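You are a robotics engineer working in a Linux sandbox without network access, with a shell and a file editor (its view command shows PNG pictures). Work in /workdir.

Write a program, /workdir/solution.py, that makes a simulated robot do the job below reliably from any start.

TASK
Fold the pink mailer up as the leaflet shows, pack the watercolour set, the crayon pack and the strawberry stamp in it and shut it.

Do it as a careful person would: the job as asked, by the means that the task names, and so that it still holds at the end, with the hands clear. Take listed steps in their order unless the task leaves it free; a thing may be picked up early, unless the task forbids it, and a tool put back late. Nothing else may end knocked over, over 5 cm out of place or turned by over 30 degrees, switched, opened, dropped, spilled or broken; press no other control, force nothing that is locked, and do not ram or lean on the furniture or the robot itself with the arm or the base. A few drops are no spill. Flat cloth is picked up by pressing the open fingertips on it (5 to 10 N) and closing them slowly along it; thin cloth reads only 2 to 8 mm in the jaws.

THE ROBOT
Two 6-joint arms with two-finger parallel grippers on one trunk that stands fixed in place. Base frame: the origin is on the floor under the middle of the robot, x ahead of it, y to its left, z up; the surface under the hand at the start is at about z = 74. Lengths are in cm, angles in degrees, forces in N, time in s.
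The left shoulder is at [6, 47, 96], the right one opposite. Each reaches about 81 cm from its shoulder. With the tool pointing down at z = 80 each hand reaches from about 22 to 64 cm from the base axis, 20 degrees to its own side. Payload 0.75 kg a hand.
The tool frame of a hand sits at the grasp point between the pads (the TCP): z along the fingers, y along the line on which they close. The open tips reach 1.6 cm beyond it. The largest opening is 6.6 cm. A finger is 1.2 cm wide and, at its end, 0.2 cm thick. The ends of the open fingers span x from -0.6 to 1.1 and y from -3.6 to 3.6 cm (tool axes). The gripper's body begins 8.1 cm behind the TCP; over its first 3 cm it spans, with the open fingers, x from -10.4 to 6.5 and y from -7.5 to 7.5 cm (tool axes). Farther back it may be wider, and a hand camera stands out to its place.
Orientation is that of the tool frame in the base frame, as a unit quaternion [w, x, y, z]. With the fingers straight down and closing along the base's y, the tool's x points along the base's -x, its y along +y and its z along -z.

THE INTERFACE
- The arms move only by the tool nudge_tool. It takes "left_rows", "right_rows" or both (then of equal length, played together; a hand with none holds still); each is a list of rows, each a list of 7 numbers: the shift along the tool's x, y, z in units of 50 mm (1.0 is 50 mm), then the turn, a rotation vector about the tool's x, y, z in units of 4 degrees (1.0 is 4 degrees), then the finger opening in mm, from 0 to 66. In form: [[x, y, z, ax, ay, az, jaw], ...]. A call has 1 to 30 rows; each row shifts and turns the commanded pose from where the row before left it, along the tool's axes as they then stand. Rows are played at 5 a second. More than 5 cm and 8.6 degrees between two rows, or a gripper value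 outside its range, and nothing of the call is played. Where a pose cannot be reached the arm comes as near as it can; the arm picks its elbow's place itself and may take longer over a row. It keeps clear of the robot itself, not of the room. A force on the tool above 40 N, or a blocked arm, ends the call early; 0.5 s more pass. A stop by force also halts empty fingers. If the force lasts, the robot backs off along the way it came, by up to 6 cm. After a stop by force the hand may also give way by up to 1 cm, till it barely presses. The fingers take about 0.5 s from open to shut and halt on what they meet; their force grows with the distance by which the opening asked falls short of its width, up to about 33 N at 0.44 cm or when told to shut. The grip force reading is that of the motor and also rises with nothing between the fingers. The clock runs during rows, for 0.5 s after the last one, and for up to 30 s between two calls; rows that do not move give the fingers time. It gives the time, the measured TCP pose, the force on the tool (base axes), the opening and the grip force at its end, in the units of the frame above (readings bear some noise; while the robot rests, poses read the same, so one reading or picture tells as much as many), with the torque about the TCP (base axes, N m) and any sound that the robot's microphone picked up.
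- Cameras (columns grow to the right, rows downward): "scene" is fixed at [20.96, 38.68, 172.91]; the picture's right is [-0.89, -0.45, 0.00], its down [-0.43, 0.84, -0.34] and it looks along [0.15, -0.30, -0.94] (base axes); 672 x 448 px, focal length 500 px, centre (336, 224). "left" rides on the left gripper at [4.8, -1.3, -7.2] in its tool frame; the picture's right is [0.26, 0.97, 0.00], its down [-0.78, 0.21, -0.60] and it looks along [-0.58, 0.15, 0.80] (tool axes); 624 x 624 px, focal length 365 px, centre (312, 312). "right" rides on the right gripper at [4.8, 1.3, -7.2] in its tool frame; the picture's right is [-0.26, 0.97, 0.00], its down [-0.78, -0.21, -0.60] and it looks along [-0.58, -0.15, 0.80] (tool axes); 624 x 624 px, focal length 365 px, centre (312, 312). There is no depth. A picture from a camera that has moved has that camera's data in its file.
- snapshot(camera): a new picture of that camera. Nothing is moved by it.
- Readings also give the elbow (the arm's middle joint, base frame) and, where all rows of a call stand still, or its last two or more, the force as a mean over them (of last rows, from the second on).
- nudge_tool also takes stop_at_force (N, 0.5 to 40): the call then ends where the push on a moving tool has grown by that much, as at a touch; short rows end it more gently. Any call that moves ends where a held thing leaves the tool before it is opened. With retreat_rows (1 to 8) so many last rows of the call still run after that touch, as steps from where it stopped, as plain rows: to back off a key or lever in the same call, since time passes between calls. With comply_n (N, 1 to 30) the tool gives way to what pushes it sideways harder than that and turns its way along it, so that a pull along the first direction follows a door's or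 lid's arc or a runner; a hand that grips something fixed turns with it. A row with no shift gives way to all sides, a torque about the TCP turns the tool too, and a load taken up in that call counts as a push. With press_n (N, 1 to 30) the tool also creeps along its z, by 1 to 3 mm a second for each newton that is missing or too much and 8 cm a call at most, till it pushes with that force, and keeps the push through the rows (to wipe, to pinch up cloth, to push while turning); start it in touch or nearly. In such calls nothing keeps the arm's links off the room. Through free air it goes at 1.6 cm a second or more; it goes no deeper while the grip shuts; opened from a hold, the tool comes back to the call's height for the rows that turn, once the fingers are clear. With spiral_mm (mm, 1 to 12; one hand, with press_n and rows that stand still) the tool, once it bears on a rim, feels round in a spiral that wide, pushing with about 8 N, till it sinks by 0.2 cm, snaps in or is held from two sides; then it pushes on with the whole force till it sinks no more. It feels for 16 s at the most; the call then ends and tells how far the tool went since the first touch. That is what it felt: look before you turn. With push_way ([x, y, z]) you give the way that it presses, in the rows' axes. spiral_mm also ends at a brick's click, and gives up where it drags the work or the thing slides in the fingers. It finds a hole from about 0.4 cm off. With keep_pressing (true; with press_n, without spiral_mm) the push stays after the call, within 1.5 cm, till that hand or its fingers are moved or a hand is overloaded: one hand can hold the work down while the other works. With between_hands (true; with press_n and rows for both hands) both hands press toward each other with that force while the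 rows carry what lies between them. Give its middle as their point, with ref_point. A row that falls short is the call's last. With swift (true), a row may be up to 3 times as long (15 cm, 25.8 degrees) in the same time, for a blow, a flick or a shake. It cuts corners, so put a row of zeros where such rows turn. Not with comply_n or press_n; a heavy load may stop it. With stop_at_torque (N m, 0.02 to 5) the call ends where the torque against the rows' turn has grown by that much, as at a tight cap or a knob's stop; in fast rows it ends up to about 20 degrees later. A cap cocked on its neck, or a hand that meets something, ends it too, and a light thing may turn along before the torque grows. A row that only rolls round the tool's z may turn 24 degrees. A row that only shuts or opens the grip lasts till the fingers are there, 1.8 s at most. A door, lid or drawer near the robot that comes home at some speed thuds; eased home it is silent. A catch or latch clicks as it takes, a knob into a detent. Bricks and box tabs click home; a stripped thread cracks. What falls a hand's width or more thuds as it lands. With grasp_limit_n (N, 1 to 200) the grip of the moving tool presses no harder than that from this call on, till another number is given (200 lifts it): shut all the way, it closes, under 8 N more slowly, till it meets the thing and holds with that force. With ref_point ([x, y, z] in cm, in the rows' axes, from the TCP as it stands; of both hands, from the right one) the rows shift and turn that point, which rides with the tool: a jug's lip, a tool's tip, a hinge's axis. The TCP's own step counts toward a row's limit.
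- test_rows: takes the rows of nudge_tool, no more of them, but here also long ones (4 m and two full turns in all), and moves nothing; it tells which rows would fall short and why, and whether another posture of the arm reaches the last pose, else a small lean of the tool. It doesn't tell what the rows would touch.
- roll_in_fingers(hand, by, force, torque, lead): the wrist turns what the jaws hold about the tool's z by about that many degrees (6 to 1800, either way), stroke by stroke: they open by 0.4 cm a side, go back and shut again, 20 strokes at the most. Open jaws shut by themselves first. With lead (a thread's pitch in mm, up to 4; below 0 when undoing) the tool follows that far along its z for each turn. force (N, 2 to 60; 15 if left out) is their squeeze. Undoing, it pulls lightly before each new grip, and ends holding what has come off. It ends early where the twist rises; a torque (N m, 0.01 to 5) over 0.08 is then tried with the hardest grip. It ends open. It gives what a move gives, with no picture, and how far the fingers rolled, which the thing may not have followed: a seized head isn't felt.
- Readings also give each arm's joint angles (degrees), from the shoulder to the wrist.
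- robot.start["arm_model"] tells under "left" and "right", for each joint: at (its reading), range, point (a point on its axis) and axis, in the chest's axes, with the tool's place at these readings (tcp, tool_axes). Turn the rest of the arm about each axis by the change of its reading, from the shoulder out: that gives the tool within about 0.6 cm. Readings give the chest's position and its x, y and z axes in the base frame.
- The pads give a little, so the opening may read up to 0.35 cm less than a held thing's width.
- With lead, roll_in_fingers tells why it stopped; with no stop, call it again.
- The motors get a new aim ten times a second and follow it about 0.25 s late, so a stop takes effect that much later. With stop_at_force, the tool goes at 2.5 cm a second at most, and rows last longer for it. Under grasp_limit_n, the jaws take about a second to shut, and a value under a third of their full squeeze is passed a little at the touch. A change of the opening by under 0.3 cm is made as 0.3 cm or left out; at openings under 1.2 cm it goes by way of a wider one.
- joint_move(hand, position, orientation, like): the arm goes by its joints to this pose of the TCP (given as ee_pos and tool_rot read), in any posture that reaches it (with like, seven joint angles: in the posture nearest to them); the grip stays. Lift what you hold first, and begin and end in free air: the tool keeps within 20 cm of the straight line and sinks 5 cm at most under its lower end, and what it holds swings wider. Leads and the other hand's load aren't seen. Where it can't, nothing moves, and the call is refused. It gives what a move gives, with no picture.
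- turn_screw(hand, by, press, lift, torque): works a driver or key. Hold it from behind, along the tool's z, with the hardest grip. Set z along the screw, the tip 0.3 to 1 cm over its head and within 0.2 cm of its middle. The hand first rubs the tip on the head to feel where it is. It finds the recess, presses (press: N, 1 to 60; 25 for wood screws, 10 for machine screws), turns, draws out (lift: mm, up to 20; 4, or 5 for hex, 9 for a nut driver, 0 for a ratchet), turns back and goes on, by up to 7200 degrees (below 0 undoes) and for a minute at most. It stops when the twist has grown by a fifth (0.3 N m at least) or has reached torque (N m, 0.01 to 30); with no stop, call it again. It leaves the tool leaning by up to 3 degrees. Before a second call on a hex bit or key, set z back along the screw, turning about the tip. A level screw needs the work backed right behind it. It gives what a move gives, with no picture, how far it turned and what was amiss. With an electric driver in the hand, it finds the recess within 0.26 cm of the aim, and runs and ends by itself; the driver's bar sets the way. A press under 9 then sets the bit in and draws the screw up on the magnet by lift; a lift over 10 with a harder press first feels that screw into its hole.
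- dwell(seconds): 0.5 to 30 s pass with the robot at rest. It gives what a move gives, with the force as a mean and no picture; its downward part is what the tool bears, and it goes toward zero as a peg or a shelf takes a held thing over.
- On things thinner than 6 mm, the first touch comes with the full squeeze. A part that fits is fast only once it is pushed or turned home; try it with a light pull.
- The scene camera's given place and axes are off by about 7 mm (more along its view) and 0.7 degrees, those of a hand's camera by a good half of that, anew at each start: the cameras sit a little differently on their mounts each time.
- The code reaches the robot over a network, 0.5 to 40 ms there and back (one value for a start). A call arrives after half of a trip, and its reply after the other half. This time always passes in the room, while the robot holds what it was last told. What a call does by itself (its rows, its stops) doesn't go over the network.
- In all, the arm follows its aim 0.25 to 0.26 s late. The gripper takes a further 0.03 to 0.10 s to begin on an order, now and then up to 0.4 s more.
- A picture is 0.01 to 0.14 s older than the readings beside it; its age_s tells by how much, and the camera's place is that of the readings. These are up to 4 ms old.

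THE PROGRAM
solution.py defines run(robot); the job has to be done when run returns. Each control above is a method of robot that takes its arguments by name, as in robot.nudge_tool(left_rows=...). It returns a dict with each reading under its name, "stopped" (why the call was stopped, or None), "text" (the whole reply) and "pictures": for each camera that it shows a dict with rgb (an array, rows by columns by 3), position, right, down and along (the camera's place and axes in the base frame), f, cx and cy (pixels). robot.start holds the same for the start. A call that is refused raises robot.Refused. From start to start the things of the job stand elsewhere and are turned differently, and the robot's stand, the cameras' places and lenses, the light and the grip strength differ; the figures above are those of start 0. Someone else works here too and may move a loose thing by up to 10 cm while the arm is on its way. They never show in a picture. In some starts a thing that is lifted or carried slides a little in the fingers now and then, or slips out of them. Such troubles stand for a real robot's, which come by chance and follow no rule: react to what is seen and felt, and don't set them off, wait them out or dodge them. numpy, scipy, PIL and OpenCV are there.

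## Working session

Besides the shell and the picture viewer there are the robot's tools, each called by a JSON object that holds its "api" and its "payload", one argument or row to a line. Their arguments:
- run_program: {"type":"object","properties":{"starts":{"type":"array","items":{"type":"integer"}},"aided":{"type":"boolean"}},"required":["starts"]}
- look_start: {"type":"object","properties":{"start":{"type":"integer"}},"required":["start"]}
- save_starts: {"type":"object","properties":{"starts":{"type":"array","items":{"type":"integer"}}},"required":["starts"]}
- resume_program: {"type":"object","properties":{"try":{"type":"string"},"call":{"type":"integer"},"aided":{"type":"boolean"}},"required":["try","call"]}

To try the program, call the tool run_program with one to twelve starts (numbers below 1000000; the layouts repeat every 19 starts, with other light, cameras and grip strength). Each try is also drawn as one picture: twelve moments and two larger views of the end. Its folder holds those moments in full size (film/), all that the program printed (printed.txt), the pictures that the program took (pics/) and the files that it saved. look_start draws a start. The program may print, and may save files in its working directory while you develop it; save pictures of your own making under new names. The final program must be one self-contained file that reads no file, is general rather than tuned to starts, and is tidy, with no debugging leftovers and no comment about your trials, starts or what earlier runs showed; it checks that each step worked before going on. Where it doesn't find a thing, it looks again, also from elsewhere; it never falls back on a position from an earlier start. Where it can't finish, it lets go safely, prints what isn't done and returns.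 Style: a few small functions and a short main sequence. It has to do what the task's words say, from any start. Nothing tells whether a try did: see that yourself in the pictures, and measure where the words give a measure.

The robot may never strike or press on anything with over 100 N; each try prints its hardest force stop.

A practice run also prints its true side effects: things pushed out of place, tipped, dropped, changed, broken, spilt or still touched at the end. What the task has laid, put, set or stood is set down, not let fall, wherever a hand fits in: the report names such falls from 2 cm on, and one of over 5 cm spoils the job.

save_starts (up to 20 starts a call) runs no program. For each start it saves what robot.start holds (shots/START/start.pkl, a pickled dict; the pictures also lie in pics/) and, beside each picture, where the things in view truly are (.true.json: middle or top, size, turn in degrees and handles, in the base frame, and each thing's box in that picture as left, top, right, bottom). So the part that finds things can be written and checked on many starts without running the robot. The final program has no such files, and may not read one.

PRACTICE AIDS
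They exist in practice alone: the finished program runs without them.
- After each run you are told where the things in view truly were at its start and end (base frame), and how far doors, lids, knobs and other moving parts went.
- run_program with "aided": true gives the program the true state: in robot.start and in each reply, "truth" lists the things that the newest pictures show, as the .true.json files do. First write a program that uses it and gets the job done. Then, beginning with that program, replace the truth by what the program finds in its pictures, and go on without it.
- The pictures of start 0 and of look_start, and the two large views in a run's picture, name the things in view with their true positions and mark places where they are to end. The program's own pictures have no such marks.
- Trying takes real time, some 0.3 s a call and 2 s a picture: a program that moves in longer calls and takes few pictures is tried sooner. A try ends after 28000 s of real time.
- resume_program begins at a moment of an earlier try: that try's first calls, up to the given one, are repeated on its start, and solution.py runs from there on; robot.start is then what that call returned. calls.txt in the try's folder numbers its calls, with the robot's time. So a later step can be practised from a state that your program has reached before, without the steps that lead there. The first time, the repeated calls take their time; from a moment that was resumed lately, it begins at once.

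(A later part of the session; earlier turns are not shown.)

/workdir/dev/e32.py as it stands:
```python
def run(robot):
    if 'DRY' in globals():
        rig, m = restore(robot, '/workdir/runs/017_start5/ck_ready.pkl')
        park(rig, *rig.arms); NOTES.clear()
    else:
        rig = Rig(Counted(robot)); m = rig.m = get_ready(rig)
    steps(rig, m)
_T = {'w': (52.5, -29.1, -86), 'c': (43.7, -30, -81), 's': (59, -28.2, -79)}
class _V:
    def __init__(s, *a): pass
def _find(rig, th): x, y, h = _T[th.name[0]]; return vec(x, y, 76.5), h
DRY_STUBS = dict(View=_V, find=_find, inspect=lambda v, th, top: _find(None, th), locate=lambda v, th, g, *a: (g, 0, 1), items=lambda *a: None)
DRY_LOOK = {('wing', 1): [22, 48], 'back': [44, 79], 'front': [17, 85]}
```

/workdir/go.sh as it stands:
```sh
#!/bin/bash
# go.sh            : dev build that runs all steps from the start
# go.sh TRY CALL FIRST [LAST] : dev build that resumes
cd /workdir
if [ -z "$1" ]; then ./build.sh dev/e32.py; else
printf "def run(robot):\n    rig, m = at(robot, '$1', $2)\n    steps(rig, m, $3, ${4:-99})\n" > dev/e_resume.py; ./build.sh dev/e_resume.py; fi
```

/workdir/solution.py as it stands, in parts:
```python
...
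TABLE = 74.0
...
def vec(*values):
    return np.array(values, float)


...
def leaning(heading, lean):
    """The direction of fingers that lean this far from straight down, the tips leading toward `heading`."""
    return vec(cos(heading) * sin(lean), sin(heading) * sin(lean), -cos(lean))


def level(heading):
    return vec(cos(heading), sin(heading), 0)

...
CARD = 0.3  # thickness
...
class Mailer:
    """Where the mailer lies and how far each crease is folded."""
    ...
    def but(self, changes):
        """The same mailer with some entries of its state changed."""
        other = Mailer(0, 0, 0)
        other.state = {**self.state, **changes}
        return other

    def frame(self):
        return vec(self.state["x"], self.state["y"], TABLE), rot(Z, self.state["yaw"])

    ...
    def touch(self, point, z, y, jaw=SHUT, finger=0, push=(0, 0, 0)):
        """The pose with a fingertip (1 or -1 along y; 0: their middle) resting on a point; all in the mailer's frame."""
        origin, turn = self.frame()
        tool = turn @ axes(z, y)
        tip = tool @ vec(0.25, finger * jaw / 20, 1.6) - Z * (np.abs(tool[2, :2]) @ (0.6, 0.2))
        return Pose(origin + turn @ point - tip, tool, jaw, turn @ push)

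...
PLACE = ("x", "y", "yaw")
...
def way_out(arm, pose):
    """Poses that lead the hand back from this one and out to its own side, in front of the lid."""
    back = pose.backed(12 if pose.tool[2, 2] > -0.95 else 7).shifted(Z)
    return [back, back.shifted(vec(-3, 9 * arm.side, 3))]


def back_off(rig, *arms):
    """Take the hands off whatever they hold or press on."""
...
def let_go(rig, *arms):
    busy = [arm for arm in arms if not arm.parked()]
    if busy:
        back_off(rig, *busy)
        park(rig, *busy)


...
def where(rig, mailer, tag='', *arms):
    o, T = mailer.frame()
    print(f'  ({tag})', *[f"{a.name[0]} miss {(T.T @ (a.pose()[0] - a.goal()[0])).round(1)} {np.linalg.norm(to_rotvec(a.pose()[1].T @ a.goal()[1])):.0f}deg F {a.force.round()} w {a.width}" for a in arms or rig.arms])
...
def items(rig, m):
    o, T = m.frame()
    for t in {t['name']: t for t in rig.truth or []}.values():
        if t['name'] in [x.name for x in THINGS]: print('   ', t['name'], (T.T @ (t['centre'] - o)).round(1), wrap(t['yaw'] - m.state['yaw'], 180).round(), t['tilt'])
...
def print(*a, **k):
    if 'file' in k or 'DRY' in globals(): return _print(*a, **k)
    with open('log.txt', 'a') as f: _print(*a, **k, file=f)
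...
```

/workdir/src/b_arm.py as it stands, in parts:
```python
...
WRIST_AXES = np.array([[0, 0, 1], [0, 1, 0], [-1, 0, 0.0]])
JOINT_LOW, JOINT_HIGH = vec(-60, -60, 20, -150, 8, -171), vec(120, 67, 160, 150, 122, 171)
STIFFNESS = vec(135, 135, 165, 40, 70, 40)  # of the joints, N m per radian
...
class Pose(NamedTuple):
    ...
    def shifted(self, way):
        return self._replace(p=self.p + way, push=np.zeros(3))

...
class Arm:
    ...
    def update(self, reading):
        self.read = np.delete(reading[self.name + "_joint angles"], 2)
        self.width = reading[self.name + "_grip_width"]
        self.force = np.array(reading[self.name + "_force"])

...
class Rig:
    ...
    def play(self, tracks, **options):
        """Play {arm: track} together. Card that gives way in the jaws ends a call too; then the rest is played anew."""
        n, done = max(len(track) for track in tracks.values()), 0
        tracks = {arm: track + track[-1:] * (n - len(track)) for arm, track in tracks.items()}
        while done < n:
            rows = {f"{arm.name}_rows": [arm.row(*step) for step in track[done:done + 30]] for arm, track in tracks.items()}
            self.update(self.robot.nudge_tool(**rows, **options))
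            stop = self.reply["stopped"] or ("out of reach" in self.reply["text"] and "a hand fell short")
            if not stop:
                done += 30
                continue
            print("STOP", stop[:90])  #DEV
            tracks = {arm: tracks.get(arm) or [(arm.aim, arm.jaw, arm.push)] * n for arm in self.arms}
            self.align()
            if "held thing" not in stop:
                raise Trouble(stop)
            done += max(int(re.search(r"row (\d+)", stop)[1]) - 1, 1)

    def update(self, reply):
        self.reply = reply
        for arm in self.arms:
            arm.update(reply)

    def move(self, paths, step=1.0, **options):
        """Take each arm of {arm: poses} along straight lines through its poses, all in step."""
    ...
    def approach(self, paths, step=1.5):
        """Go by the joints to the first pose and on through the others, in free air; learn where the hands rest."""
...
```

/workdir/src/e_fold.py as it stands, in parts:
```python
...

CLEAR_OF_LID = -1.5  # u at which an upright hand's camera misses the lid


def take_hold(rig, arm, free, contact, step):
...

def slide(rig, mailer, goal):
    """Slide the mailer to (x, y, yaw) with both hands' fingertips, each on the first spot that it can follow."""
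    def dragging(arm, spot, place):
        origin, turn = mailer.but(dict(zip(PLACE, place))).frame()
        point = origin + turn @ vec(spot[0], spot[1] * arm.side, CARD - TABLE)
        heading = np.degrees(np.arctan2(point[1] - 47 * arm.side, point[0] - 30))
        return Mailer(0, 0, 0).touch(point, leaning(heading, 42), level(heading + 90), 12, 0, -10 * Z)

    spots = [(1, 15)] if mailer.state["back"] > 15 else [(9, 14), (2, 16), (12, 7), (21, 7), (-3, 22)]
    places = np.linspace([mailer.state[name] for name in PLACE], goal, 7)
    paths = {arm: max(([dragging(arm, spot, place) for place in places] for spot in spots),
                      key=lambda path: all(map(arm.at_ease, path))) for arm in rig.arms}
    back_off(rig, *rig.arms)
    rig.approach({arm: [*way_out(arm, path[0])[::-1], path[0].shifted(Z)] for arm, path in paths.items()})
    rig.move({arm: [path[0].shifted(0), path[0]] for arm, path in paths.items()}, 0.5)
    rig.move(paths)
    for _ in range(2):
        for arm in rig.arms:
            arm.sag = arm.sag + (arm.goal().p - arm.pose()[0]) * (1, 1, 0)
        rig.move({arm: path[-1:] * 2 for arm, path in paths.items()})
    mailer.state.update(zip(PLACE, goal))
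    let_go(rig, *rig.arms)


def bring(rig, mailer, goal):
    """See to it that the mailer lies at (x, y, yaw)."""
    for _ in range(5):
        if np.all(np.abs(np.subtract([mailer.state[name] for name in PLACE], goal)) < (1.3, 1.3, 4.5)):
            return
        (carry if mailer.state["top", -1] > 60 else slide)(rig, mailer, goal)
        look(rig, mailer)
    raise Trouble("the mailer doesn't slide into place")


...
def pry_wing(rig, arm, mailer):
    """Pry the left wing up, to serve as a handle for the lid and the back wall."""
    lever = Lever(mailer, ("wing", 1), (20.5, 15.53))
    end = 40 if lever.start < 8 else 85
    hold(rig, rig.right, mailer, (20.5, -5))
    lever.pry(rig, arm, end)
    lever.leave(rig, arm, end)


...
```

```bash
cd /workdir; python3 - <<'E'
p='src/e_fold.py'; s=open(p).read()
old=s[s.index("def slide("):s.index("def bring(")]
new='''def slide(rig, mailer, goal, load=7):
    """Slide the mailer to (x, y, yaw) with both hands' fingertips, each on the first spot that it can follow."""
    def dragging(arm, spot):
        frames = (mailer.but(dict(zip(PLACE, place))).frame() for place in places)
        points = np.array([origin + turn @ vec(spot[0], spot[1] * arm.side, CARD - TABLE) for origin, turn in frames])
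        headings = np.degrees(np.arctan2(points[:, 1] - 47 * arm.side, points[:, 0] - 30))
        return [Mailer(0, 0, 0).touch(point, leaning(heading, 42), level(heading + 90), 12, 0,
                                      load * (FRICTION * way / max(np.linalg.norm(way), 0.1) - Z))
                for point, heading, way in zip(points, headings, np.gradient(points, axis=0))]

    spots = [(1, 15)] if mailer.state["back"] > 15 else [(9, 14), (2, 16), (12, 7), (21, 7), (-3, 22)]
    places = np.linspace([mailer.state[name] for name in PLACE], goal, 7)
    paths = {arm: max((dragging(arm, spot) for spot in spots), key=lambda path: all(map(arm.at_ease, path)))
             for arm in rig.arms}
    back_off(rig, *rig.arms)
    rig.approach({arm: [*way_out(arm, path[0])[::-1], path[0].shifted(Z)] for arm, path in paths.items()})
    rig.move({arm: [path[0].shifted(0), path[0]._replace(push=-load * Z)] for arm, path in paths.items()}, 0.5)
    rig.move(paths)
    where(rig, mailer, "slid")  #DEV
    mailer.state.update(zip(PLACE, goal))
    let_go(rig, *rig.arms)


'''
s=s.replace(old,new)
s=s.replace('''CLEAR_OF_LID = -1.5  # u at which an upright hand's camera misses the lid
''','''CLEAR_OF_LID = -1.5  # u at which an upright hand's camera misses the lid
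FRICTION = 0.55  # of card on the table
''')
open(p,'w').write(s)
p='src/b_arm.py'; s=open(p).read()
s=s.replace('print("STOP", stop[:90])  #DEV','print("STOP", stop[:90], self.left.force, self.right.force)  #DEV')
open(p,'w').write(s)
E
cat > dev/fuzz.py <<'E'
"""dry runs with the mailer anywhere within tolerance and random joint offsets: lists what can't be reached"""
import sys, os, io, contextlib, traceback, collections
os.makedirs('/tmp/dry', exist_ok=True); os.chdir('/tmp/dry')
g = {'__name__': 'sol', 'DRY': True}
exec(compile(open('/workdir/solution.py').read(), 'solution.py', 'exec'), g)
np = g['np']; rng = np.random.default_rng(int(sys.argv[2]) if len(sys.argv) > 2 else 0)
class Fake:
    start = {}; Refused = Exception
    def __getattr__(self, n): return lambda **k: {}
worst = {}; STAGE = ['']
def play(self, tracks, **o):
    fr = [f for f in traceback.extract_stack() if f.filename == 'solution.py' and f.name not in ('move', 'approach', 'park', 'run', 'steps', 'fold', 'take_hold', 'let_go', 'bring')][-2:]
    tag = STAGE[0] + ' ' + '/'.join(f'{f.name}:{f.lineno}' for f in fr)
    for arm, track in tracks.items():
        Q = np.array([t[0] for t in track]); d = np.minimum(Q - g['JOINT_LOW'], g['JOINT_HIGH'] - Q)
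        j = int(d.min(0).argmin()); key = (tag, arm.name, j + 1); worst[key] = min(worst.get(key, 99), d.min())
        q, jaw, arm.push = track[-1]; arm.aim = arm.read = q; arm.jaw = jaw; arm.width = jaw / 10 or 4.98
    self.reply = {'text': '', 'stopped': None}
g["Rig"].align = lambda s: None; g["Rig"].play = play; g['Rig'].update = lambda s, r: None
for n in ('truth', 'relook', 'checkpoint', 'where', 'check', 'report', '_save'): g[n] = lambda *a, **k: None
LOOK = {}
def look(rig, m, *creases):
    for c in creases:
        if LOOK.get(c): m.state[c] = LOOK[c].pop(0)
g['look'] = look; g.update(g.get('DRY_STUBS', {}))
_bring = g['bring']
def bring(rig, m, goal):
    was = [m.state[k] for k in g['PLACE']]; _bring(rig, m, goal)
    if was != [m.state[k] for k in g['PLACE']] or rng.random() < 0.2: m.state.update(zip(g['PLACE'], np.array(goal) + np.clip(rng.normal(0, 1, 3), -0.99, 0.99) * g['TOLERANCE']))
g['bring'] = bring
def pr(*a, **k):
    if a and a[0] == '==': STAGE[0] = str(a[1])
g['print'] = pr
fails = collections.defaultdict(list)
def failed(rig, e):
    tb = [f for f in traceback.extract_tb(e.__traceback__) if f.name not in ('move', 'approach', 'reach', 'fold', 'take_hold', '<listcomp>', '<dictcomp>', 'bring')]
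    fails[STAGE[0] + ' ' + '/'.join(f'{f.name}:{f.lineno}' for f in tb)].append((str(e)[4:], np.round([rig.m.state[k] for k in g['PLACE']], 1).tolist()))
    raise Skip
class Skip(Exception): pass
g['failed'] = failed
N = int(sys.argv[1]) if len(sys.argv) > 1 else 10
for i in range(N):
    rig, m = g['restore'](Fake(), '/workdir/runs/017_start5/ck_ready.pkl'); g['park'](rig, *rig.arms)
    for a in rig.arms: a.offset = rng.normal(0, 1, 6) * (0.8, 0.5, 0.5, 2.5, 1.5, 2.5)
    LOOK.update({k: list(v) for k, v in g['DRY_LOOK'].items()})
    try: g['steps'](rig, m)
    except Skip: pass
    except g['Trouble'] as e:
        with contextlib.suppress(Skip): failed(rig, e)
for k, v in fails.items(): print('FAIL', k, len(v), v[:2])
for k, v in worst.items():
    if v < 2.5: print('tight', k, round(v, 1))
E
python3 - <<'E'
p='/workdir/src/e_fold.py'; s=open(p).read()
s=s.replace("goal)) < (1.3, 1.3, 4.5)):","goal)) < TOLERANCE):").replace("FRICTION = 0.55  # of card on the table\n","FRICTION = 0.55  # of card on the table\nTOLERANCE = (1.3, 1.3, 4.5)  # of the mailer's place\n")
open(p,'w').write(s)
E
./go.sh; time python3 dev/fuzz.py 20
```

```text
FAIL 0 pry_wing:858/hold:737 3 [("right hand can't reach [50.   6.7 77. ]", [29.8, 13.4, -2.2]), ("right hand can't reach [49.2  6.5 77. ]", [28.8, 13.0, -1.5])]
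tight ('0 pry_wing:858/hold:737', 'right', 2) 1.1
tight ('0 pry_wing:859/pry:844', 'right', 2) 1.1
tight ('0 hold:737/back_off:655', 'right', 2) 1.5
tight ('1 hold:737/back_off:655', 'right', 2) 1.1
tight ('9 roll_side:977/hold_ears:749', 'left', 6) 2.2
tight ('10 carry:775/back_off:655', 'left', 6) 2.2
tight ('12 roll_side:980', 'left', 6) 1.8
tight ('19 close_lid:1224', 'right', 4) 0.0
tight ('19 close_lid:1226', 'right', 4) 1.7
real	0m15.227s
user	0m14.883s
sys	0m0.185s
```

```bash
cd /workdir; python3 - <<'E'
import pickle
s=pickle.load(open('shots/0/start.pkl','rb'))
print(s.keys())
for j in s['arm_model']['right']['joints'] if isinstance(s['arm_model']['right'],dict) and 'joints' in s['arm_model']['right'] else [s['arm_model']['right']]: print(j)
E
sed -n 1222,1227p solution.py
```

```text
dict_keys(['stopped', 'text', 'time_s', 'left_ee_pos', 'left_tool_rot', 'left_force', 'left_moment', 'left_grip_width', 'left_finger_force', 'left_joint angles', 'left_elbow', 'right_ee_pos', 'right_tool_rot', 'right_force', 'right_moment', 'right_grip_width', 'right_finger_force', 'right_joint angles', 'right_elbow', 'chest position', 'chest axes', 'pictures', 'arm_model'])
{'at': [42.19, 13.7, 0.0, 80.91, 0.02, 86.09, 41.96], 'range': [[-175.0, 175.0], [-104.0, 70.0], [0.0, 0.0], [2.0, 178.0], [-175.0, 175.0], [-105.0, 126.0], [-175.0, 175.0]], 'point': [[6.0, -47.0, -4.8], [6.0, -47.0, 0.0], [6.0, -47.0, 0.0], [15.55, -38.34, 27.74], [30.32, -24.95, 26.13], [37.71, -18.26, 25.32], [37.61, -18.34, 14.85]], 'axis': [[0.0, 0.0, 1.0], [-0.6716, 0.7409, 0.0], [0.0, 0.0, 0.0], [-0.6716, 0.7409, 0.0], [0.7385, 0.6694, -0.0805], [-0.6716, 0.7409, 0.0003], [-0.0094, -0.0081, -0.9999]], 'slides': [False, False, False, False, False, False, False], 'tcp': [37.53, -18.42, 5.35], 'tool_axes':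 [[-1.0, -0.0032, 0.0086], [-0.0032, 1.0, -0.008], [-0.0086, -0.0081, -0.9999]]}
    rig.move({arm: [corner(angle, 118, 0, 2.5) for angle in np.linspace(lid + 8, 50, 6)]}, 0.6)
    truth(rig, "over", None); where(rig, mailer, rig.reply.get("right_finger_force"), arm)  #DEV
    rig.move({arm: [corner(angle, 118, 0, 2.5) for angle in (60, 72)]}, 0.5)
    truth(rig, "in", None); where(rig, mailer, "", arm)  #DEV
    rig.move({arm: [on_top(9.2, 1.5)]}, 0.4)
    truth(rig, "taken", None); where(rig, mailer, "", arm)  #DEV
```

```bash
cd /workdir; sed -i 's/vec(-60, -60, 20, -150, 8, -171), vec(120, 67, 160, 150, 122, 171)/vec(-60, -60, 20, -170, 8, -171), vec(120, 68, 160, 170, 122, 171)/' src/b_arm.py; sed -i 's/hold(rig, rig.right, mailer, (20.5, -5))/hold(rig, rig.right, mailer, (20, -6.5))/' src/e_fold.py; ./go.sh; time python3 dev/fuzz.py 100 1
```

```text
tight ('0 pry_wing:858/hold:737', 'right', 2) 0.7
tight ('0 pry_wing:859/pry:844', 'right', 2) 0.7
tight ('1 hold:737/back_off:655', 'right', 2) 0.7
tight ('3 push_front_wall:903/pry:840', 'left', 5) 1.8
tight ('3 push_front_wall:903/pry:844', 'left', 5) 1.3
tight ('9 roll_side:977/hold_ears:749', 'left', 6) 2.3
tight ('10 carry:775/back_off:655', 'left', 6) 2.3
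tight ('12 roll_side:980', 'left', 6) 0.6
tight ('12 roll_side:981', 'left', 6) 1.9
tight ('15 pack:1160/put:1145', 'right', 2) 2.1
tight ('15 pack:1160/put:1148', 'right', 2) 2.2
tight ('0 hold:737/back_off:655', 'right', 2) 1.6
real	1m3.425s
user	1m3.269s
sys	0m0.184s
```

{"api": "run_program", "payload": {
  "starts": [1,13,18,2,7,10],
  "aided": true
}}

```text
start 1: the program ran to its end; ended at 1216 s after 425 calls; force stops 0; side effects: none; picture: runs/076_start1/film.png
truly, at the start (base frame, cm): pink mailer middle [37.8, 14.6, 74.1], turned -66.0 degrees; watercolour set middle [57.0, -29.6, 75.7], turned 93.0 degrees; pink mailer inside top [38.2, 14.8, 74.3], turned -66.0 degrees; crayon pack middle [65.7, -28.8, 75.7], turned 98.0 degrees; strawberry stamp middle [48.2, -30.4, 75.8], turned 100.0 degrees; pink mailer right front ear middle [34.1, -1.7, 74.1], turned to -0.0 degrees (shut 90.0, open 0.0); pink mailer front wall middle [28.6, 10.6, 74.1], turned to 0.0 degrees (shut 90.0, open 0.0); pink mailer right outer wall middle [43.5, 1.5, 74.1], turned to 0.0 degrees (shut 90.0, open 0.0); pink mailer right wall top middle [45.0, -1.9, 74.1], turned to 0.0 degrees (shut 90.0, open 0.0); pink mailer right inner wall middle [46.4, -5.3, 74.1], turned to 0.0 degrees (shut 90.0, open 0.0); pink mailer right back ear middle [52.3, 6.2, 74.1], turned to 0.0 degrees (shut 90.0, open 0.0); pink mailer back wall middle [47.0, 18.6, 74.1], turned to -0.0 degrees (shut 90.0, open 0.0); prize board middle [57.0, -29.6, 74.4], turned 95.0 degrees; pink mailer left front ear middle [23.3, 23.0, 74.1], turned to -0.0 degrees (shut 90.0, open 0.0); pink mailer left outer wall middle [32.1, 27.7, 74.1], turned to 0.0 degrees (shut 90.0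, open 0.0); pink mailer left wall top middle [30.6, 31.1, 74.1], turned to 0.0 degrees (shut 90.0, open 0.0)
truly, at the end (base frame, cm): prize board middle [56.9, -29.6, 74.4], turned 95.0 degrees; pink mailer right wall top middle [38.7, -10.8, 80.9], turned to 93.4 degrees (shut 90.0, open 0.0); pink mailer left wall top middle [37.4, 10.2, 80.9], turned to 94.7 degrees (shut 90.0, open 0.0); pink mailer right outer wall middle [38.8, -11.1, 77.6], turned to 89.6 degrees (shut 90.0, open 0.0); pink mailer left outer wall middle [37.3, 10.5, 77.6], turned to 89.6 degrees (shut 90.0, open 0.0); pink mailer right inner wall middle [38.7, -10.4, 77.6], turned to 86.0 degrees (shut 90.0, open 0.0); pink mailer right lid wing middle [38.7, -9.8, 78.2], turned to 93.8 degrees (shut 90.0, open 0.0); pink mailer left inner wall middle [37.4, 9.8, 77.5], turned to 84.6 degrees (shut 90.0, open 0.0); pink mailer left lid wing middle [37.4, 9.2, 78.2], turned to 93.8 degrees (shut 90.0, open 0.0)
truly, parts that move: pink mailer right front ear turns from 90 (shut) to 0 (open) degrees: -0 at the start, -19.8 to 141.8 on the way, 89.6 at the end; pink mailer front wall turns from 90 (shut) to 0 (open) degrees: 0 at the start, 0 to 143.7 on the way, 89.2 at the end; pink mailer right outer wall turns from 90 (shut) to 0 (open) degrees: 0 at the start, -5.1 to 90.3 on the way, 89.6 at the end; pink mailer right wall top turns from 90 (shut) to 0 (open) degrees: 0 at the start, -0.7 to 95 on the way, 93.4 at the end; pink mailer right inner wall turns from 90 (shut) to 0 (open) degrees: 0 at the start, 0 to 109.1 on the way, 86 at the end; pink mailer right back ear turns from 90 (shut) to 0 (open) degrees: 0 at the start, -6.2 to 141.5 on the way, 89.6 at the end; pink mailer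 back wall turns from 90 (shut) to 0 (open) degrees: -0 at the start, -0.1 to 91.1 on the way, 91.1 at the end; pink mailer left front ear turns from 90 (shut) to 0 (open) degrees: -0 at the start, -19.8 to 140.5 on the way, 89.6 at the end

start 13: the program ran to its end; ended at 876 s after 305 calls; force stops 0; side effects: none; picture: runs/076_start13/film.png
truly, at the start (base frame, cm): pink mailer middle [28.5, 3.7, 74.1], turned -68.0 degrees; watercolour set middle [32.0, -33.8, 75.7], turned -101.0 degrees; pink mailer inside top [28.8, 3.8, 74.3], turned -68.0 degrees; crayon pack middle [23.3, -32.4, 75.7], turned -96.0 degrees; strawberry stamp middle [40.7, -35.2, 75.8], turned -94.0 degrees; pink mailer back wall middle [37.8, 7.5, 74.1], turned to -0.0 degrees (shut 90.0, open 0.0); pink mailer right back ear middle [42.8, -5.1, 74.1], turned to 0.0 degrees (shut 90.0, open 0.0); pink mailer right outer wall middle [33.9, -9.5, 74.1], turned to 0.0 degrees (shut 90.0, open 0.0); pink mailer right wall top middle [35.3, -13.0, 74.1], turned to 0.0 degrees (shut 90.0, open 0.0); pink mailer front wall middle [19.2, -0.1, 74.1], turned to 0.0 degrees (shut 90.0, open 0.0); pink mailer right inner wall middle [36.7, -16.4, 74.1], turned to 0.0 degrees (shut 90.0, open 0.0); pink mailer right front ear middle [24.4, -12.6, 74.1], turned to -0.0 degrees (shut 90.0, open 0.0); pink mailer lid middle [46.9, 11.2, 74.1], turned to 0.0 degrees (shut 90.0, open 0.0); pink mailer right lid wing middle [51.7, -0.1, 74.1], turned to 0.0 degrees (shut 90.0, open 0.0); prize board middle [32.0, -33.8, 74.4], turned -99.0 degrees; pink mailer left back ear middle [32.5, 19.9, 74.1], turned to 0.0 degrees (shut 90.0, open 0.0)
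truly, at the end (base frame, cm): pink mailer middle [32.1, 0.3, 74.1], turned -64.0 degrees; watercolour set middle [32.3, 1.7, 75.1], turned -154.0 degrees; pink mailer inside top [32.5, 0.5, 74.3], turned -64.0 degrees; crayon pack middle [23.3, -32.4, 75.7], turned -96.0 degrees; strawberry stamp middle [40.7, -35.2, 75.8], turned -94.0 degrees; prize board middle [32.0, -33.8, 74.4], turned -99.0 degrees; pink mailer left lid wing middle [32.7, 14.2, 87.5], turned to 4.9 degrees (shut 90.0, open 0.0); pink mailer right lid wing middle [43.5, -7.8, 87.6], turned to 0.1 degrees (shut 90.0, open 0.0); pink mailer right wall top middle [36.7, -9.2, 81.0], turned to 79.7 degrees (shut 90.0, open 0.0); pink mailer tuck flap middle [38.0, 3.1, 97.0], turned to 0.0 degrees (shut 90.0, open 0.0); pink mailer left back ear middle [31.0, 11.4, 77.5], turned to 89.6 degrees (shut 90.0, open 0.0); pink mailer left wall top middle [27.6, 9.8, 81.1], turned to 69.6 degrees (shut 90.0, open 0.0); pink mailer right outer wall middle [36.8, -9.5, 77.6], turned to 89.7 degrees (shut 90.0, open 0.0); pink mailer lid middle [38.2, 3.2, 87.4], turned to 4.0 degrees (shut 90.0, open 0.0); pink mailer left outer wall middle [27.4, 10.1, 77.6], turned to 89.8 degrees (shut 90.0, open 0.0); pink mailer left inner wall middle [27.8, 9.4, 77.8], turned to 108.0 degrees (shut 90.0, open 0.0)
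truly, parts that move: pink mailer back wall turns from 90 (shut) to 0 (open) degrees: -0 at the start, -0 to 87.6 on the way, 87.6 at the end; pink mailer right back ear turns from 90 (shut) to 0 (open) degrees: 0 at the start, -5.6 to 139.7 on the way, 89.6 at the end; pink mailer right outer wall turns from 90 (shut) to 0 (open) degrees: 0 at the start, -4.7 to 90.3 on the way, 89.7 at the end; pink mailer right wall top turns from 90 (shut) to 0 (open) degrees: 0 at the start, -0.6 to 98.7 on the way, 79.7 at the end; pink mailer front wall turns from 90 (shut) to 0 (open) degrees: 0 at the start, 0 to 143 on the way, 87.7 at the end; pink mailer right inner wall turns from 90 (shut) to 0 (open) degrees: 0 at the start, 0 to 112.2 on the way, 99.6 at the end; pink mailer right front ear turns from 90 (shut) to 0 (open) degrees: -0 at the start, -17.9 to 142.9 on the way, 89.6 at the end; pink mailer lid turns from 90 (shut) to 0 (open) degrees: 0 at the start, 0 to 16.2 on the way, 4 at the end

start 18: the program ran to its end; ended at 831 s after 304 calls; force stops 5, the hardest at 46 N; side effects: none; picture: runs/076_start18/film.png
truly, at the start (base frame, cm): pink mailer middle [37.6, 9.4, 74.1], turned -54.0 degrees; watercolour set middle [42.2, -26.1, 75.7], turned -67.0 degrees; pink mailer inside top [37.9, 9.7, 74.3], turned -54.0 degrees; crayon pack middle [34.2, -29.8, 75.7], turned -62.0 degrees; strawberry stamp middle [50.2, -22.4, 75.8], turned -60.0 degrees; prize board middle [42.2, -26.1, 74.4], turned -65.0 degrees; pink mailer right front ear middle [37.7, -7.3, 74.1], turned to -0.0 degrees (shut 90.0, open 0.0); pink mailer right inner wall middle [50.5, -8.0, 74.1], turned to 0.0 degrees (shut 90.0, open 0.0); pink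 mailer right wall top middle [48.3, -5.0, 74.1], turned to 0.0 degrees (shut 90.0, open 0.0); pink mailer right outer wall middle [46.1, -2.0, 74.1], turned to 0.0 degrees (shut 90.0, open 0.0); pink mailer front wall middle [29.6, 3.5, 74.1], turned to 0.0 degrees (shut 90.0, open 0.0); pink mailer left front ear middle [21.6, 14.4, 74.1], turned to -0.0 degrees (shut 90.0, open 0.0); pink mailer left outer wall middle [29.1, 20.9, 74.1], turned to 0.0 degrees (shut 90.0, open 0.0); pink mailer left wall top middle [26.9, 23.9, 74.1], turned to 0.0 degrees (shut 90.0, open 0.0); pink mailer back wall middle [45.7, 15.4, 74.1], turned to -0.0 degrees (shut 90.0, open 0.0); pink mailer left inner wall middle [24.7, 26.9, 74.1], turned to 0.0 degrees (shut 90.0, open 0.0)
truly, at the end (base frame, cm): pink mailer middle [36.6, 11.9, 74.1], turned -95.0 degrees; watercolour set middle [42.2, -26.1, 75.7], turned -67.0 degrees; pink mailer inside top [37.0, 11.9, 74.3], turned -95.0 degrees; crayon pack middle [34.2, -29.8, 75.7], turned -62.0 degrees; strawberry stamp middle [50.2, -22.4, 75.8], turned -60.0 degrees; pink mailer left lid wing middle [46.2, 23.4, 87.4], turned to -0.8 degrees (shut 90.0, open 0.0); pink mailer left inner wall middle [38.4, 33.5, 74.2], turned to -0.1 degrees (shut 90.0, open 0.0); pink mailer left wall top middle [38.1, 29.8, 74.2], turned to 0.4 degrees (shut 90.0, open 0.0); pink mailer left back ear middle [41.9, 22.4, 77.9], turned to 81.8 degrees (shut 90.0, open 0.0); pink mailer tuck flap middle [46.1, 11.1, 96.8], turned to 0.1 degrees (shut 90.0, open 0.0); pink mailer left front ear middle [33.6, 23.1, 77.6], turned to 82.9 degrees (shut 90.0, open 0.0); prize board middle [42.2, -26.1, 74.4], turned -65.0 degrees; pink mailer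 left outer wall middle [37.8, 26.1, 74.2], turned to 0.0 degrees (shut 90.0, open 0.0); pink mailer lid middle [45.2, 11.2, 87.3], turned to 6.0 degrees (shut 90.0, open 0.0); pink mailer back wall middle [43.9, 11.3, 77.5], turned to 78.6 degrees (shut 90.0, open 0.0); pink mailer front wall middle [29.7, 12.5, 77.5], turned to 85.7 degrees (shut 90.0, open 0.0)
truly, parts that move: pink mailer right front ear turns from 90 (shut) to 0 (open) degrees: -0 at the start, -23.9 to 140.9 on the way, 83.7 at the end; pink mailer right inner wall turns from 90 (shut) to 0 (open) degrees: 0 at the start, 0 to 110.4 on the way, 58.2 at the end; pink mailer right wall top turns from 90 (shut) to 0 (open) degrees: 0 at the start, -0.9 to 94 on the way, 49 at the end; pink mailer right outer wall turns from 90 (shut) to 0 (open) degrees: 0 at the start, -0.9 to 90.6 on the way, 51 at the end; pink mailer front wall turns from 90 (shut) to 0 (open) degrees: 0 at the start, 0 to 145.2 on the way, 85.7 at the end; pink mailer left front ear turns from 90 (shut) to 0 (open) degrees: -0 at the start, -23.9 to 143.4 on the way, 82.9 at the end; pink mailer left outer wall turns from 90 (shut) to 0 (open) degrees: 0 at the start, -0.7 to 0.4 on the way, 0 at the end; pink mailer left wall top turns from 90 (shut) to 0 (open) degrees: 0 at the start, 0 to 0.5 on the way, 0.4 at the end

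start 2: the program ran to its end; ended at 924 s after 328 calls; force stops 3, the hardest at 40 N; side effects: none; picture: runs/076_start2/film.png
truly, at the start (base frame, cm): pink mailer middle [32.1, 14.5, 74.1], turned -81.0 degrees; watercolour set middle [49.9, -26.8, 75.7], turned -75.0 degrees; pink mailer inside top [32.5, 14.5, 74.3], turned -81.0 degrees; crayon pack middle [41.5, -29.5, 75.7], turned -70.0 degrees; strawberry stamp middle [58.3, -24.2, 75.8], turned -68.0 degrees; pink mailer right inner wall middle [35.4, -6.9, 74.1], turned to 0.0 degrees (shut 90.0, open 0.0); pink mailer right outer wall middle [34.3, 0.4, 74.1], turned to 0.0 degrees (shut 90.0, open 0.0); pink mailer back wall middle [42.1, 16.0, 74.1], turned to -0.0 degrees (shut 90.0, open 0.0); prize board middle [49.9, -26.8, 74.4], turned -73.0 degrees; pink mailer right back ear middle [44.0, 2.6, 74.1], turned to 0.0 degrees (shut 90.0, open 0.0); pink mailer front wall middle [22.2, 13.0, 74.1], turned to 0.0 degrees (shut 90.0, open 0.0); pink mailer right wall top middle [34.8, -3.3, 74.1], turned to 0.0 degrees (shut 90.0, open 0.0); pink mailer right front ear middle [24.4, -0.4, 74.1], turned to -0.0 degrees (shut 90.0, open 0.0); pink mailer left outer wall middle [30.0, 28.6, 74.1], turned to 0.0 degrees (shut 90.0, open 0.0); pink mailer lid middle [51.9, 17.5, 74.1], turned to 0.0 degrees (shut 90.0, open 0.0); pink mailer right lid wing middle [53.8, 5.4, 74.1], turned to 0.0 degrees (shut 90.0, open 0.0)
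truly, at the end (base frame, cm): pink mailer middle [41.5, 1.5, 74.1], turned -75.0 degrees; watercolour set middle [49.9, -26.8, 75.7], turned -75.0 degrees; pink mailer inside top [41.8, 1.6, 74.3], turned -75.0 degrees; crayon pack middle [41.5, -29.5, 75.7], turned -70.0 degrees; strawberry stamp middle [58.3, -24.2, 75.8], turned -68.0 degrees; pink mailer left lid wing middle [44.6, 15.0, 87.5], turned to -1.7 degrees (shut 90.0, open 0.0); prize board middle [49.9, -26.8, 74.4], turned -73.0 degrees; pink mailer left wall top middle [37.7, 16.0, 79.8], turned to 56.3 degrees (shut 90.0, open 0.0); pink mailer left inner wall middle [38.5, 12.8, 81.1], turned to 55.9 degrees (shut 90.0, open 0.0); pink mailer right lid wing middle [50.7, -8.8, 87.5], turned to 0.1 degrees (shut 90.0, open 0.0); pink mailer left outer wall middle [38.2, 14.0, 76.8], turned to 51.0 degrees (shut 90.0, open 0.0); pink mailer left back ear middle [42.4, 12.8, 77.5], turned to 86.0 degrees (shut 90.0, open 0.0); pink mailer right wall top middle [44.1, -8.7, 80.9], turned to 91.9 degrees (shut 90.0, open 0.0); pink mailer tuck flap middle [47.0, 2.9, 96.9], turned to 0.1 degrees (shut 90.0, open 0.0); pink mailer left front ear middle [35.1, 10.9, 77.5], turned to 86.0 degrees (shut 90.0, open 0.0); pink mailer right front ear middle [40.5, -9.6, 77.5], turned to 89.6 degrees (shut 90.0, open 0.0)
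truly, parts that move: pink mailer right inner wall turns from 90 (shut) to 0 (open) degrees: 0 at the start, 0 to 109.9 on the way, 87.5 at the end; pink mailer right outer wall turns from 90 (shut) to 0 (open) degrees: 0 at the start, -1.6 to 90.4 on the way, 89.6 at the end; pink mailer back wall turns from 90 (shut) to 0 (open) degrees: -0 at the start, -0 to 88.3 on the way, 88.3 at the end; pink mailer right back ear turns from 90 (shut) to 0 (open) degrees: 0 at the start, -4.6 to 140.8 on the way, 89.6 at the end; pink mailer front wall turns from 90 (shut) to 0 (open) degrees: 0 at the start, 0 to 144.8 on the way, 88.5 at the end; pink mailer right wall top turns from 90 (shut) to 0 (open) degrees: 0 at the start, -1 to 98.2 on the way, 91.9 at the end; pink mailer right front ear turns from 90 (shut) to 0 (open) degrees: -0 at the start, -22.7 to 140.9 on the way, 89.6 at the end; pink mailer left outer wall turns from 90 (shut) to 0 (open) degrees: 0 at the start, -0.1 to 90.3 on the way, 51 at the end

start 7: the program ran to its end; ended at 937 s after 332 calls; force stops 1, the hardest at 40 N; side effects: prize right inner is still touched; prize crayons is still touched; picture: runs/076_start7/film.png
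truly, at the start (base frame, cm): pink mailer middle [30.4, 13.6, 74.1], turned -61.0 degrees; watercolour set middle [40.6, -24.7, 75.7], turned -81.0 degrees; pink mailer inside top [30.7, 13.7, 74.3], turned -61.0 degrees; crayon pack middle [31.9, -26.4, 75.7], turned -76.0 degrees; strawberry stamp middle [49.2, -23.1, 75.8], turned -74.0 degrees; pink mailer right outer wall middle [37.3, 1.1, 74.1], turned to 0.0 degrees (shut 90.0, open 0.0); pink mailer right wall top middle [39.2, -2.1, 74.1], turned to 0.0 degrees (shut 90.0, open 0.0); pink mailer right front ear middle [28.3, -3.1, 74.1], turned to -0.0 degrees (shut 90.0, open 0.0); pink mailer right back ear middle [45.6, 6.6, 74.1], turned to 0.0 degrees (shut 90.0, open 0.0); pink mailer right inner wall middle [41.0, -5.3, 74.1], turned to 0.0 degrees (shut 90.0, open 0.0); pink mailer front wall middle [21.6, 8.6, 74.1], turned to 0.0 degrees (shut 90.0, open 0.0); pink mailer back wall middle [39.1, 18.5, 74.1], turned to -0.0 degrees (shut 90.0, open 0.0); prize board middle [40.6, -24.7, 74.4], turned -79.0 degrees; pink mailer right lid wing middle [53.9, 12.7, 74.1], turned to 0.0 degrees (shut 90.0, open 0.0); pink mailer lid middle [47.8, 23.3, 74.1], turned to 0.0 degrees (shut 90.0, open 0.0); pink mailer left outer wall middle [23.4, 26.0, 74.1], turned to 0.0 degrees (shut 90.0, open 0.0)
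truly, at the end (base frame, cm): pink mailer middle [31.7, 2.1, 74.1], turned -63.0 degrees; watercolour set middle [32.9, 1.8, 75.1], turned -154.0 degrees; pink mailer inside top [32.1, 2.3, 74.3], turned -63.0 degrees; crayon pack middle [33.6, -4.0, 82.1], turned -156.0 degrees; strawberry stamp middle [49.2, -23.1, 75.8], turned -74.0 degrees; pink mailer right inner wall middle [36.8, -8.1, 80.8], turned to 77.4 degrees (shut 90.0, open 0.0); pink mailer front wall middle [25.6, -0.9, 77.5], turned to 87.5 degrees (shut 90.0, open 0.0); pink mailer right lid wing middle [43.0, -5.9, 87.5], turned to 0.2 degrees (shut 90.0, open 0.0); pink mailer lid middle [37.5, 5.0, 87.4], turned to 6.7 degrees (shut 90.0, open 0.0); pink mailer back wall middle [37.8, 5.2, 77.6], turned to 87.2 degrees (shut 90.0, open 0.0); pink mailer left wall top middle [27.0, 11.5, 80.9], turned to 94.8 degrees (shut 90.0, open 0.0); pink mailer tuck flap middle [37.0, 4.8, 96.9], turned to 0.0 degrees (shut 90.0, open 0.0); pink mailer left inner wall middle [27.2, 11.2, 77.5], turned to 84.6 degrees (shut 90.0, open 0.0); pink mailer left outer wall middle [26.8, 11.8, 77.6], turned to 89.6 degrees (shut 90.0, open 0.0); pink mailer left back ear middle [30.4, 13.2, 77.6], turned to 89.6 degrees (shut 90.0, open 0.0); pink mailer left lid wing middle [32.1, 16.0, 87.5], turned to -1.7 degrees (shut 90.0, open 0.0)
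truly, parts that move: pink mailer right outer wall turns from 90 (shut) to 0 (open) degrees: 0 at the start, -1.9 to 90.4 on the way, 54.5 at the end; pink mailer right wall top turns from 90 (shut) to 0 (open) degrees: 0 at the start, -1 to 94.3 on the way, 41.3 at the end; pink mailer right front ear turns from 90 (shut) to 0 (open) degrees: -0 at the start, -22.1 to 142 on the way, 84.9 at the end; pink mailer right back ear turns from 90 (shut) to 0 (open) degrees: 0 at the start, -1.5 to 139 on the way, 84.7 at the end; pink mailer right inner wall turns from 90 (shut) to 0 (open) degrees: 0 at the start, 0 to 113.8 on the way, 77.4 at the end; pink mailer front wall turns from 90 (shut) to 0 (open) degrees: 0 at the start, 0 to 144.5 on the way, 87.5 at the end; pink mailer back wall turns from 90 (shut) to 0 (open) degrees: -0 at the start, -0.1 to 87.2 on the way, 87.2 at the end; pink mailer right lid wing turns from 90 (shut) to 0 (open) degrees: 0 at the start, 0 to 0.3 on the way, 0.2 at the end

start 10: the program ran to its end; ended at 796 s after 287 calls; force stops 3, the hardest at 40 N; side effects: none; picture: runs/076_start10/film.png
truly, at the start (base frame, cm): pink mailer middle [26.3, 6.4, 74.1], turned -68.0 degrees; watercolour set middle [44.9, -32.8, 75.7], turned 161.0 degrees; pink mailer inside top [26.7, 6.6, 74.3], turned -68.0 degrees; crayon pack middle [47.4, -24.4, 75.7], turned 166.0 degrees; strawberry stamp middle [42.4, -41.2, 75.8], turned 168.0 degrees; pink mailer right outer wall middle [31.7, -6.8, 74.1], turned to 0.0 degrees (shut 90.0, open 0.0); pink mailer right wall top middle [33.2, -10.2, 74.1], turned to 0.0 degrees (shut 90.0, open 0.0); pink mailer right front ear middle [22.3, -9.8, 74.1], turned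 to -0.0 degrees (shut 90.0, open 0.0); pink mailer right back ear middle [40.6, -2.3, 74.1], turned to 0.0 degrees (shut 90.0, open 0.0); pink mailer front wall middle [17.1, 2.6, 74.1], turned to 0.0 degrees (shut 90.0, open 0.0); pink mailer back wall middle [35.7, 10.2, 74.1], turned to -0.0 degrees (shut 90.0, open 0.0); pink mailer right inner wall middle [34.6, -13.6, 74.1], turned to 0.0 degrees (shut 90.0, open 0.0); prize board middle [44.9, -32.8, 74.4], turned 163.0 degrees; pink mailer right lid wing middle [49.6, 2.7, 74.1], turned to 0.0 degrees (shut 90.0, open 0.0); pink mailer left outer wall middle [20.9, 19.6, 74.1], turned to 0.0 degrees (shut 90.0, open 0.0); pink mailer lid middle [44.8, 14.0, 74.1], turned to 0.0 degrees (shut 90.0, open 0.0)
truly, at the end (base frame, cm): pink mailer middle [35.9, 11.8, 74.1], turned -95.0 degrees; watercolour set middle [44.9, -32.8, 75.7], turned 161.0 degrees; pink mailer inside top [36.3, 11.8, 74.3], turned -95.0 degrees; crayon pack middle [47.4, -24.4, 75.7], turned 166.0 degrees; strawberry stamp middle [42.4, -41.2, 75.8], turned 168.0 degrees; pink mailer left lid wing middle [45.5, 23.3, 87.4], turned to -2.1 degrees (shut 90.0, open 0.0); prize board middle [44.9, -32.8, 74.4], turned 163.0 degrees; pink mailer left inner wall middle [37.9, 33.4, 74.2], turned to -0.1 degrees (shut 90.0, open 0.0); pink mailer tuck flap middle [44.8, 11.0, 96.8], turned to 0.0 degrees (shut 90.0, open 0.0); pink mailer left wall top middle [37.6, 29.7, 74.2], turned to 0.5 degrees (shut 90.0, open 0.0); pink mailer left back ear middle [41.3, 22.3, 77.9], turned to 82.3 degrees (shut 90.0, open 0.0); pink mailer left front ear middle [33.0, 23.0, 77.6], turned to 83.3 degrees (shut 90.0, open 0.0); pink mailer left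 outer wall middle [37.2, 26.0, 74.2], turned to 0.0 degrees (shut 90.0, open 0.0); pink mailer lid middle [44.3, 11.1, 87.3], turned to 7.9 degrees (shut 90.0, open 0.0); pink mailer back wall middle [43.2, 11.2, 77.5], turned to 78.6 degrees (shut 90.0, open 0.0); pink mailer front wall middle [29.0, 12.5, 77.5], turned to 85.5 degrees (shut 90.0, open 0.0)
truly, parts that move: pink mailer right outer wall turns from 90 (shut) to 0 (open) degrees: 0 at the start, -2.7 to 90.3 on the way, 51.1 at the end; pink mailer right wall top turns from 90 (shut) to 0 (open) degrees: 0 at the start, -0.9 to 94.9 on the way, 49.7 at the end; pink mailer right front ear turns from 90 (shut) to 0 (open) degrees: -0 at the start, -23.4 to 142.4 on the way, 84.2 at the end; pink mailer right back ear turns from 90 (shut) to 0 (open) degrees: 0 at the start, -2.4 to 139.3 on the way, 89.1 at the end; pink mailer front wall turns from 90 (shut) to 0 (open) degrees: 0 at the start, 0 to 145 on the way, 85.5 at the end; pink mailer back wall turns from 90 (shut) to 0 (open) degrees: -0 at the start, -0.1 to 92 on the way, 78.6 at the end; pink mailer right inner wall turns from 90 (shut) to 0 (open) degrees: 0 at the start, 0 to 109.4 on the way, 62.3 at the end; pink mailer right lid wing turns from 90 (shut) to 0 (open) degrees: 0 at the start, 0 to 0.4 on the way, 0.2 at the end
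```

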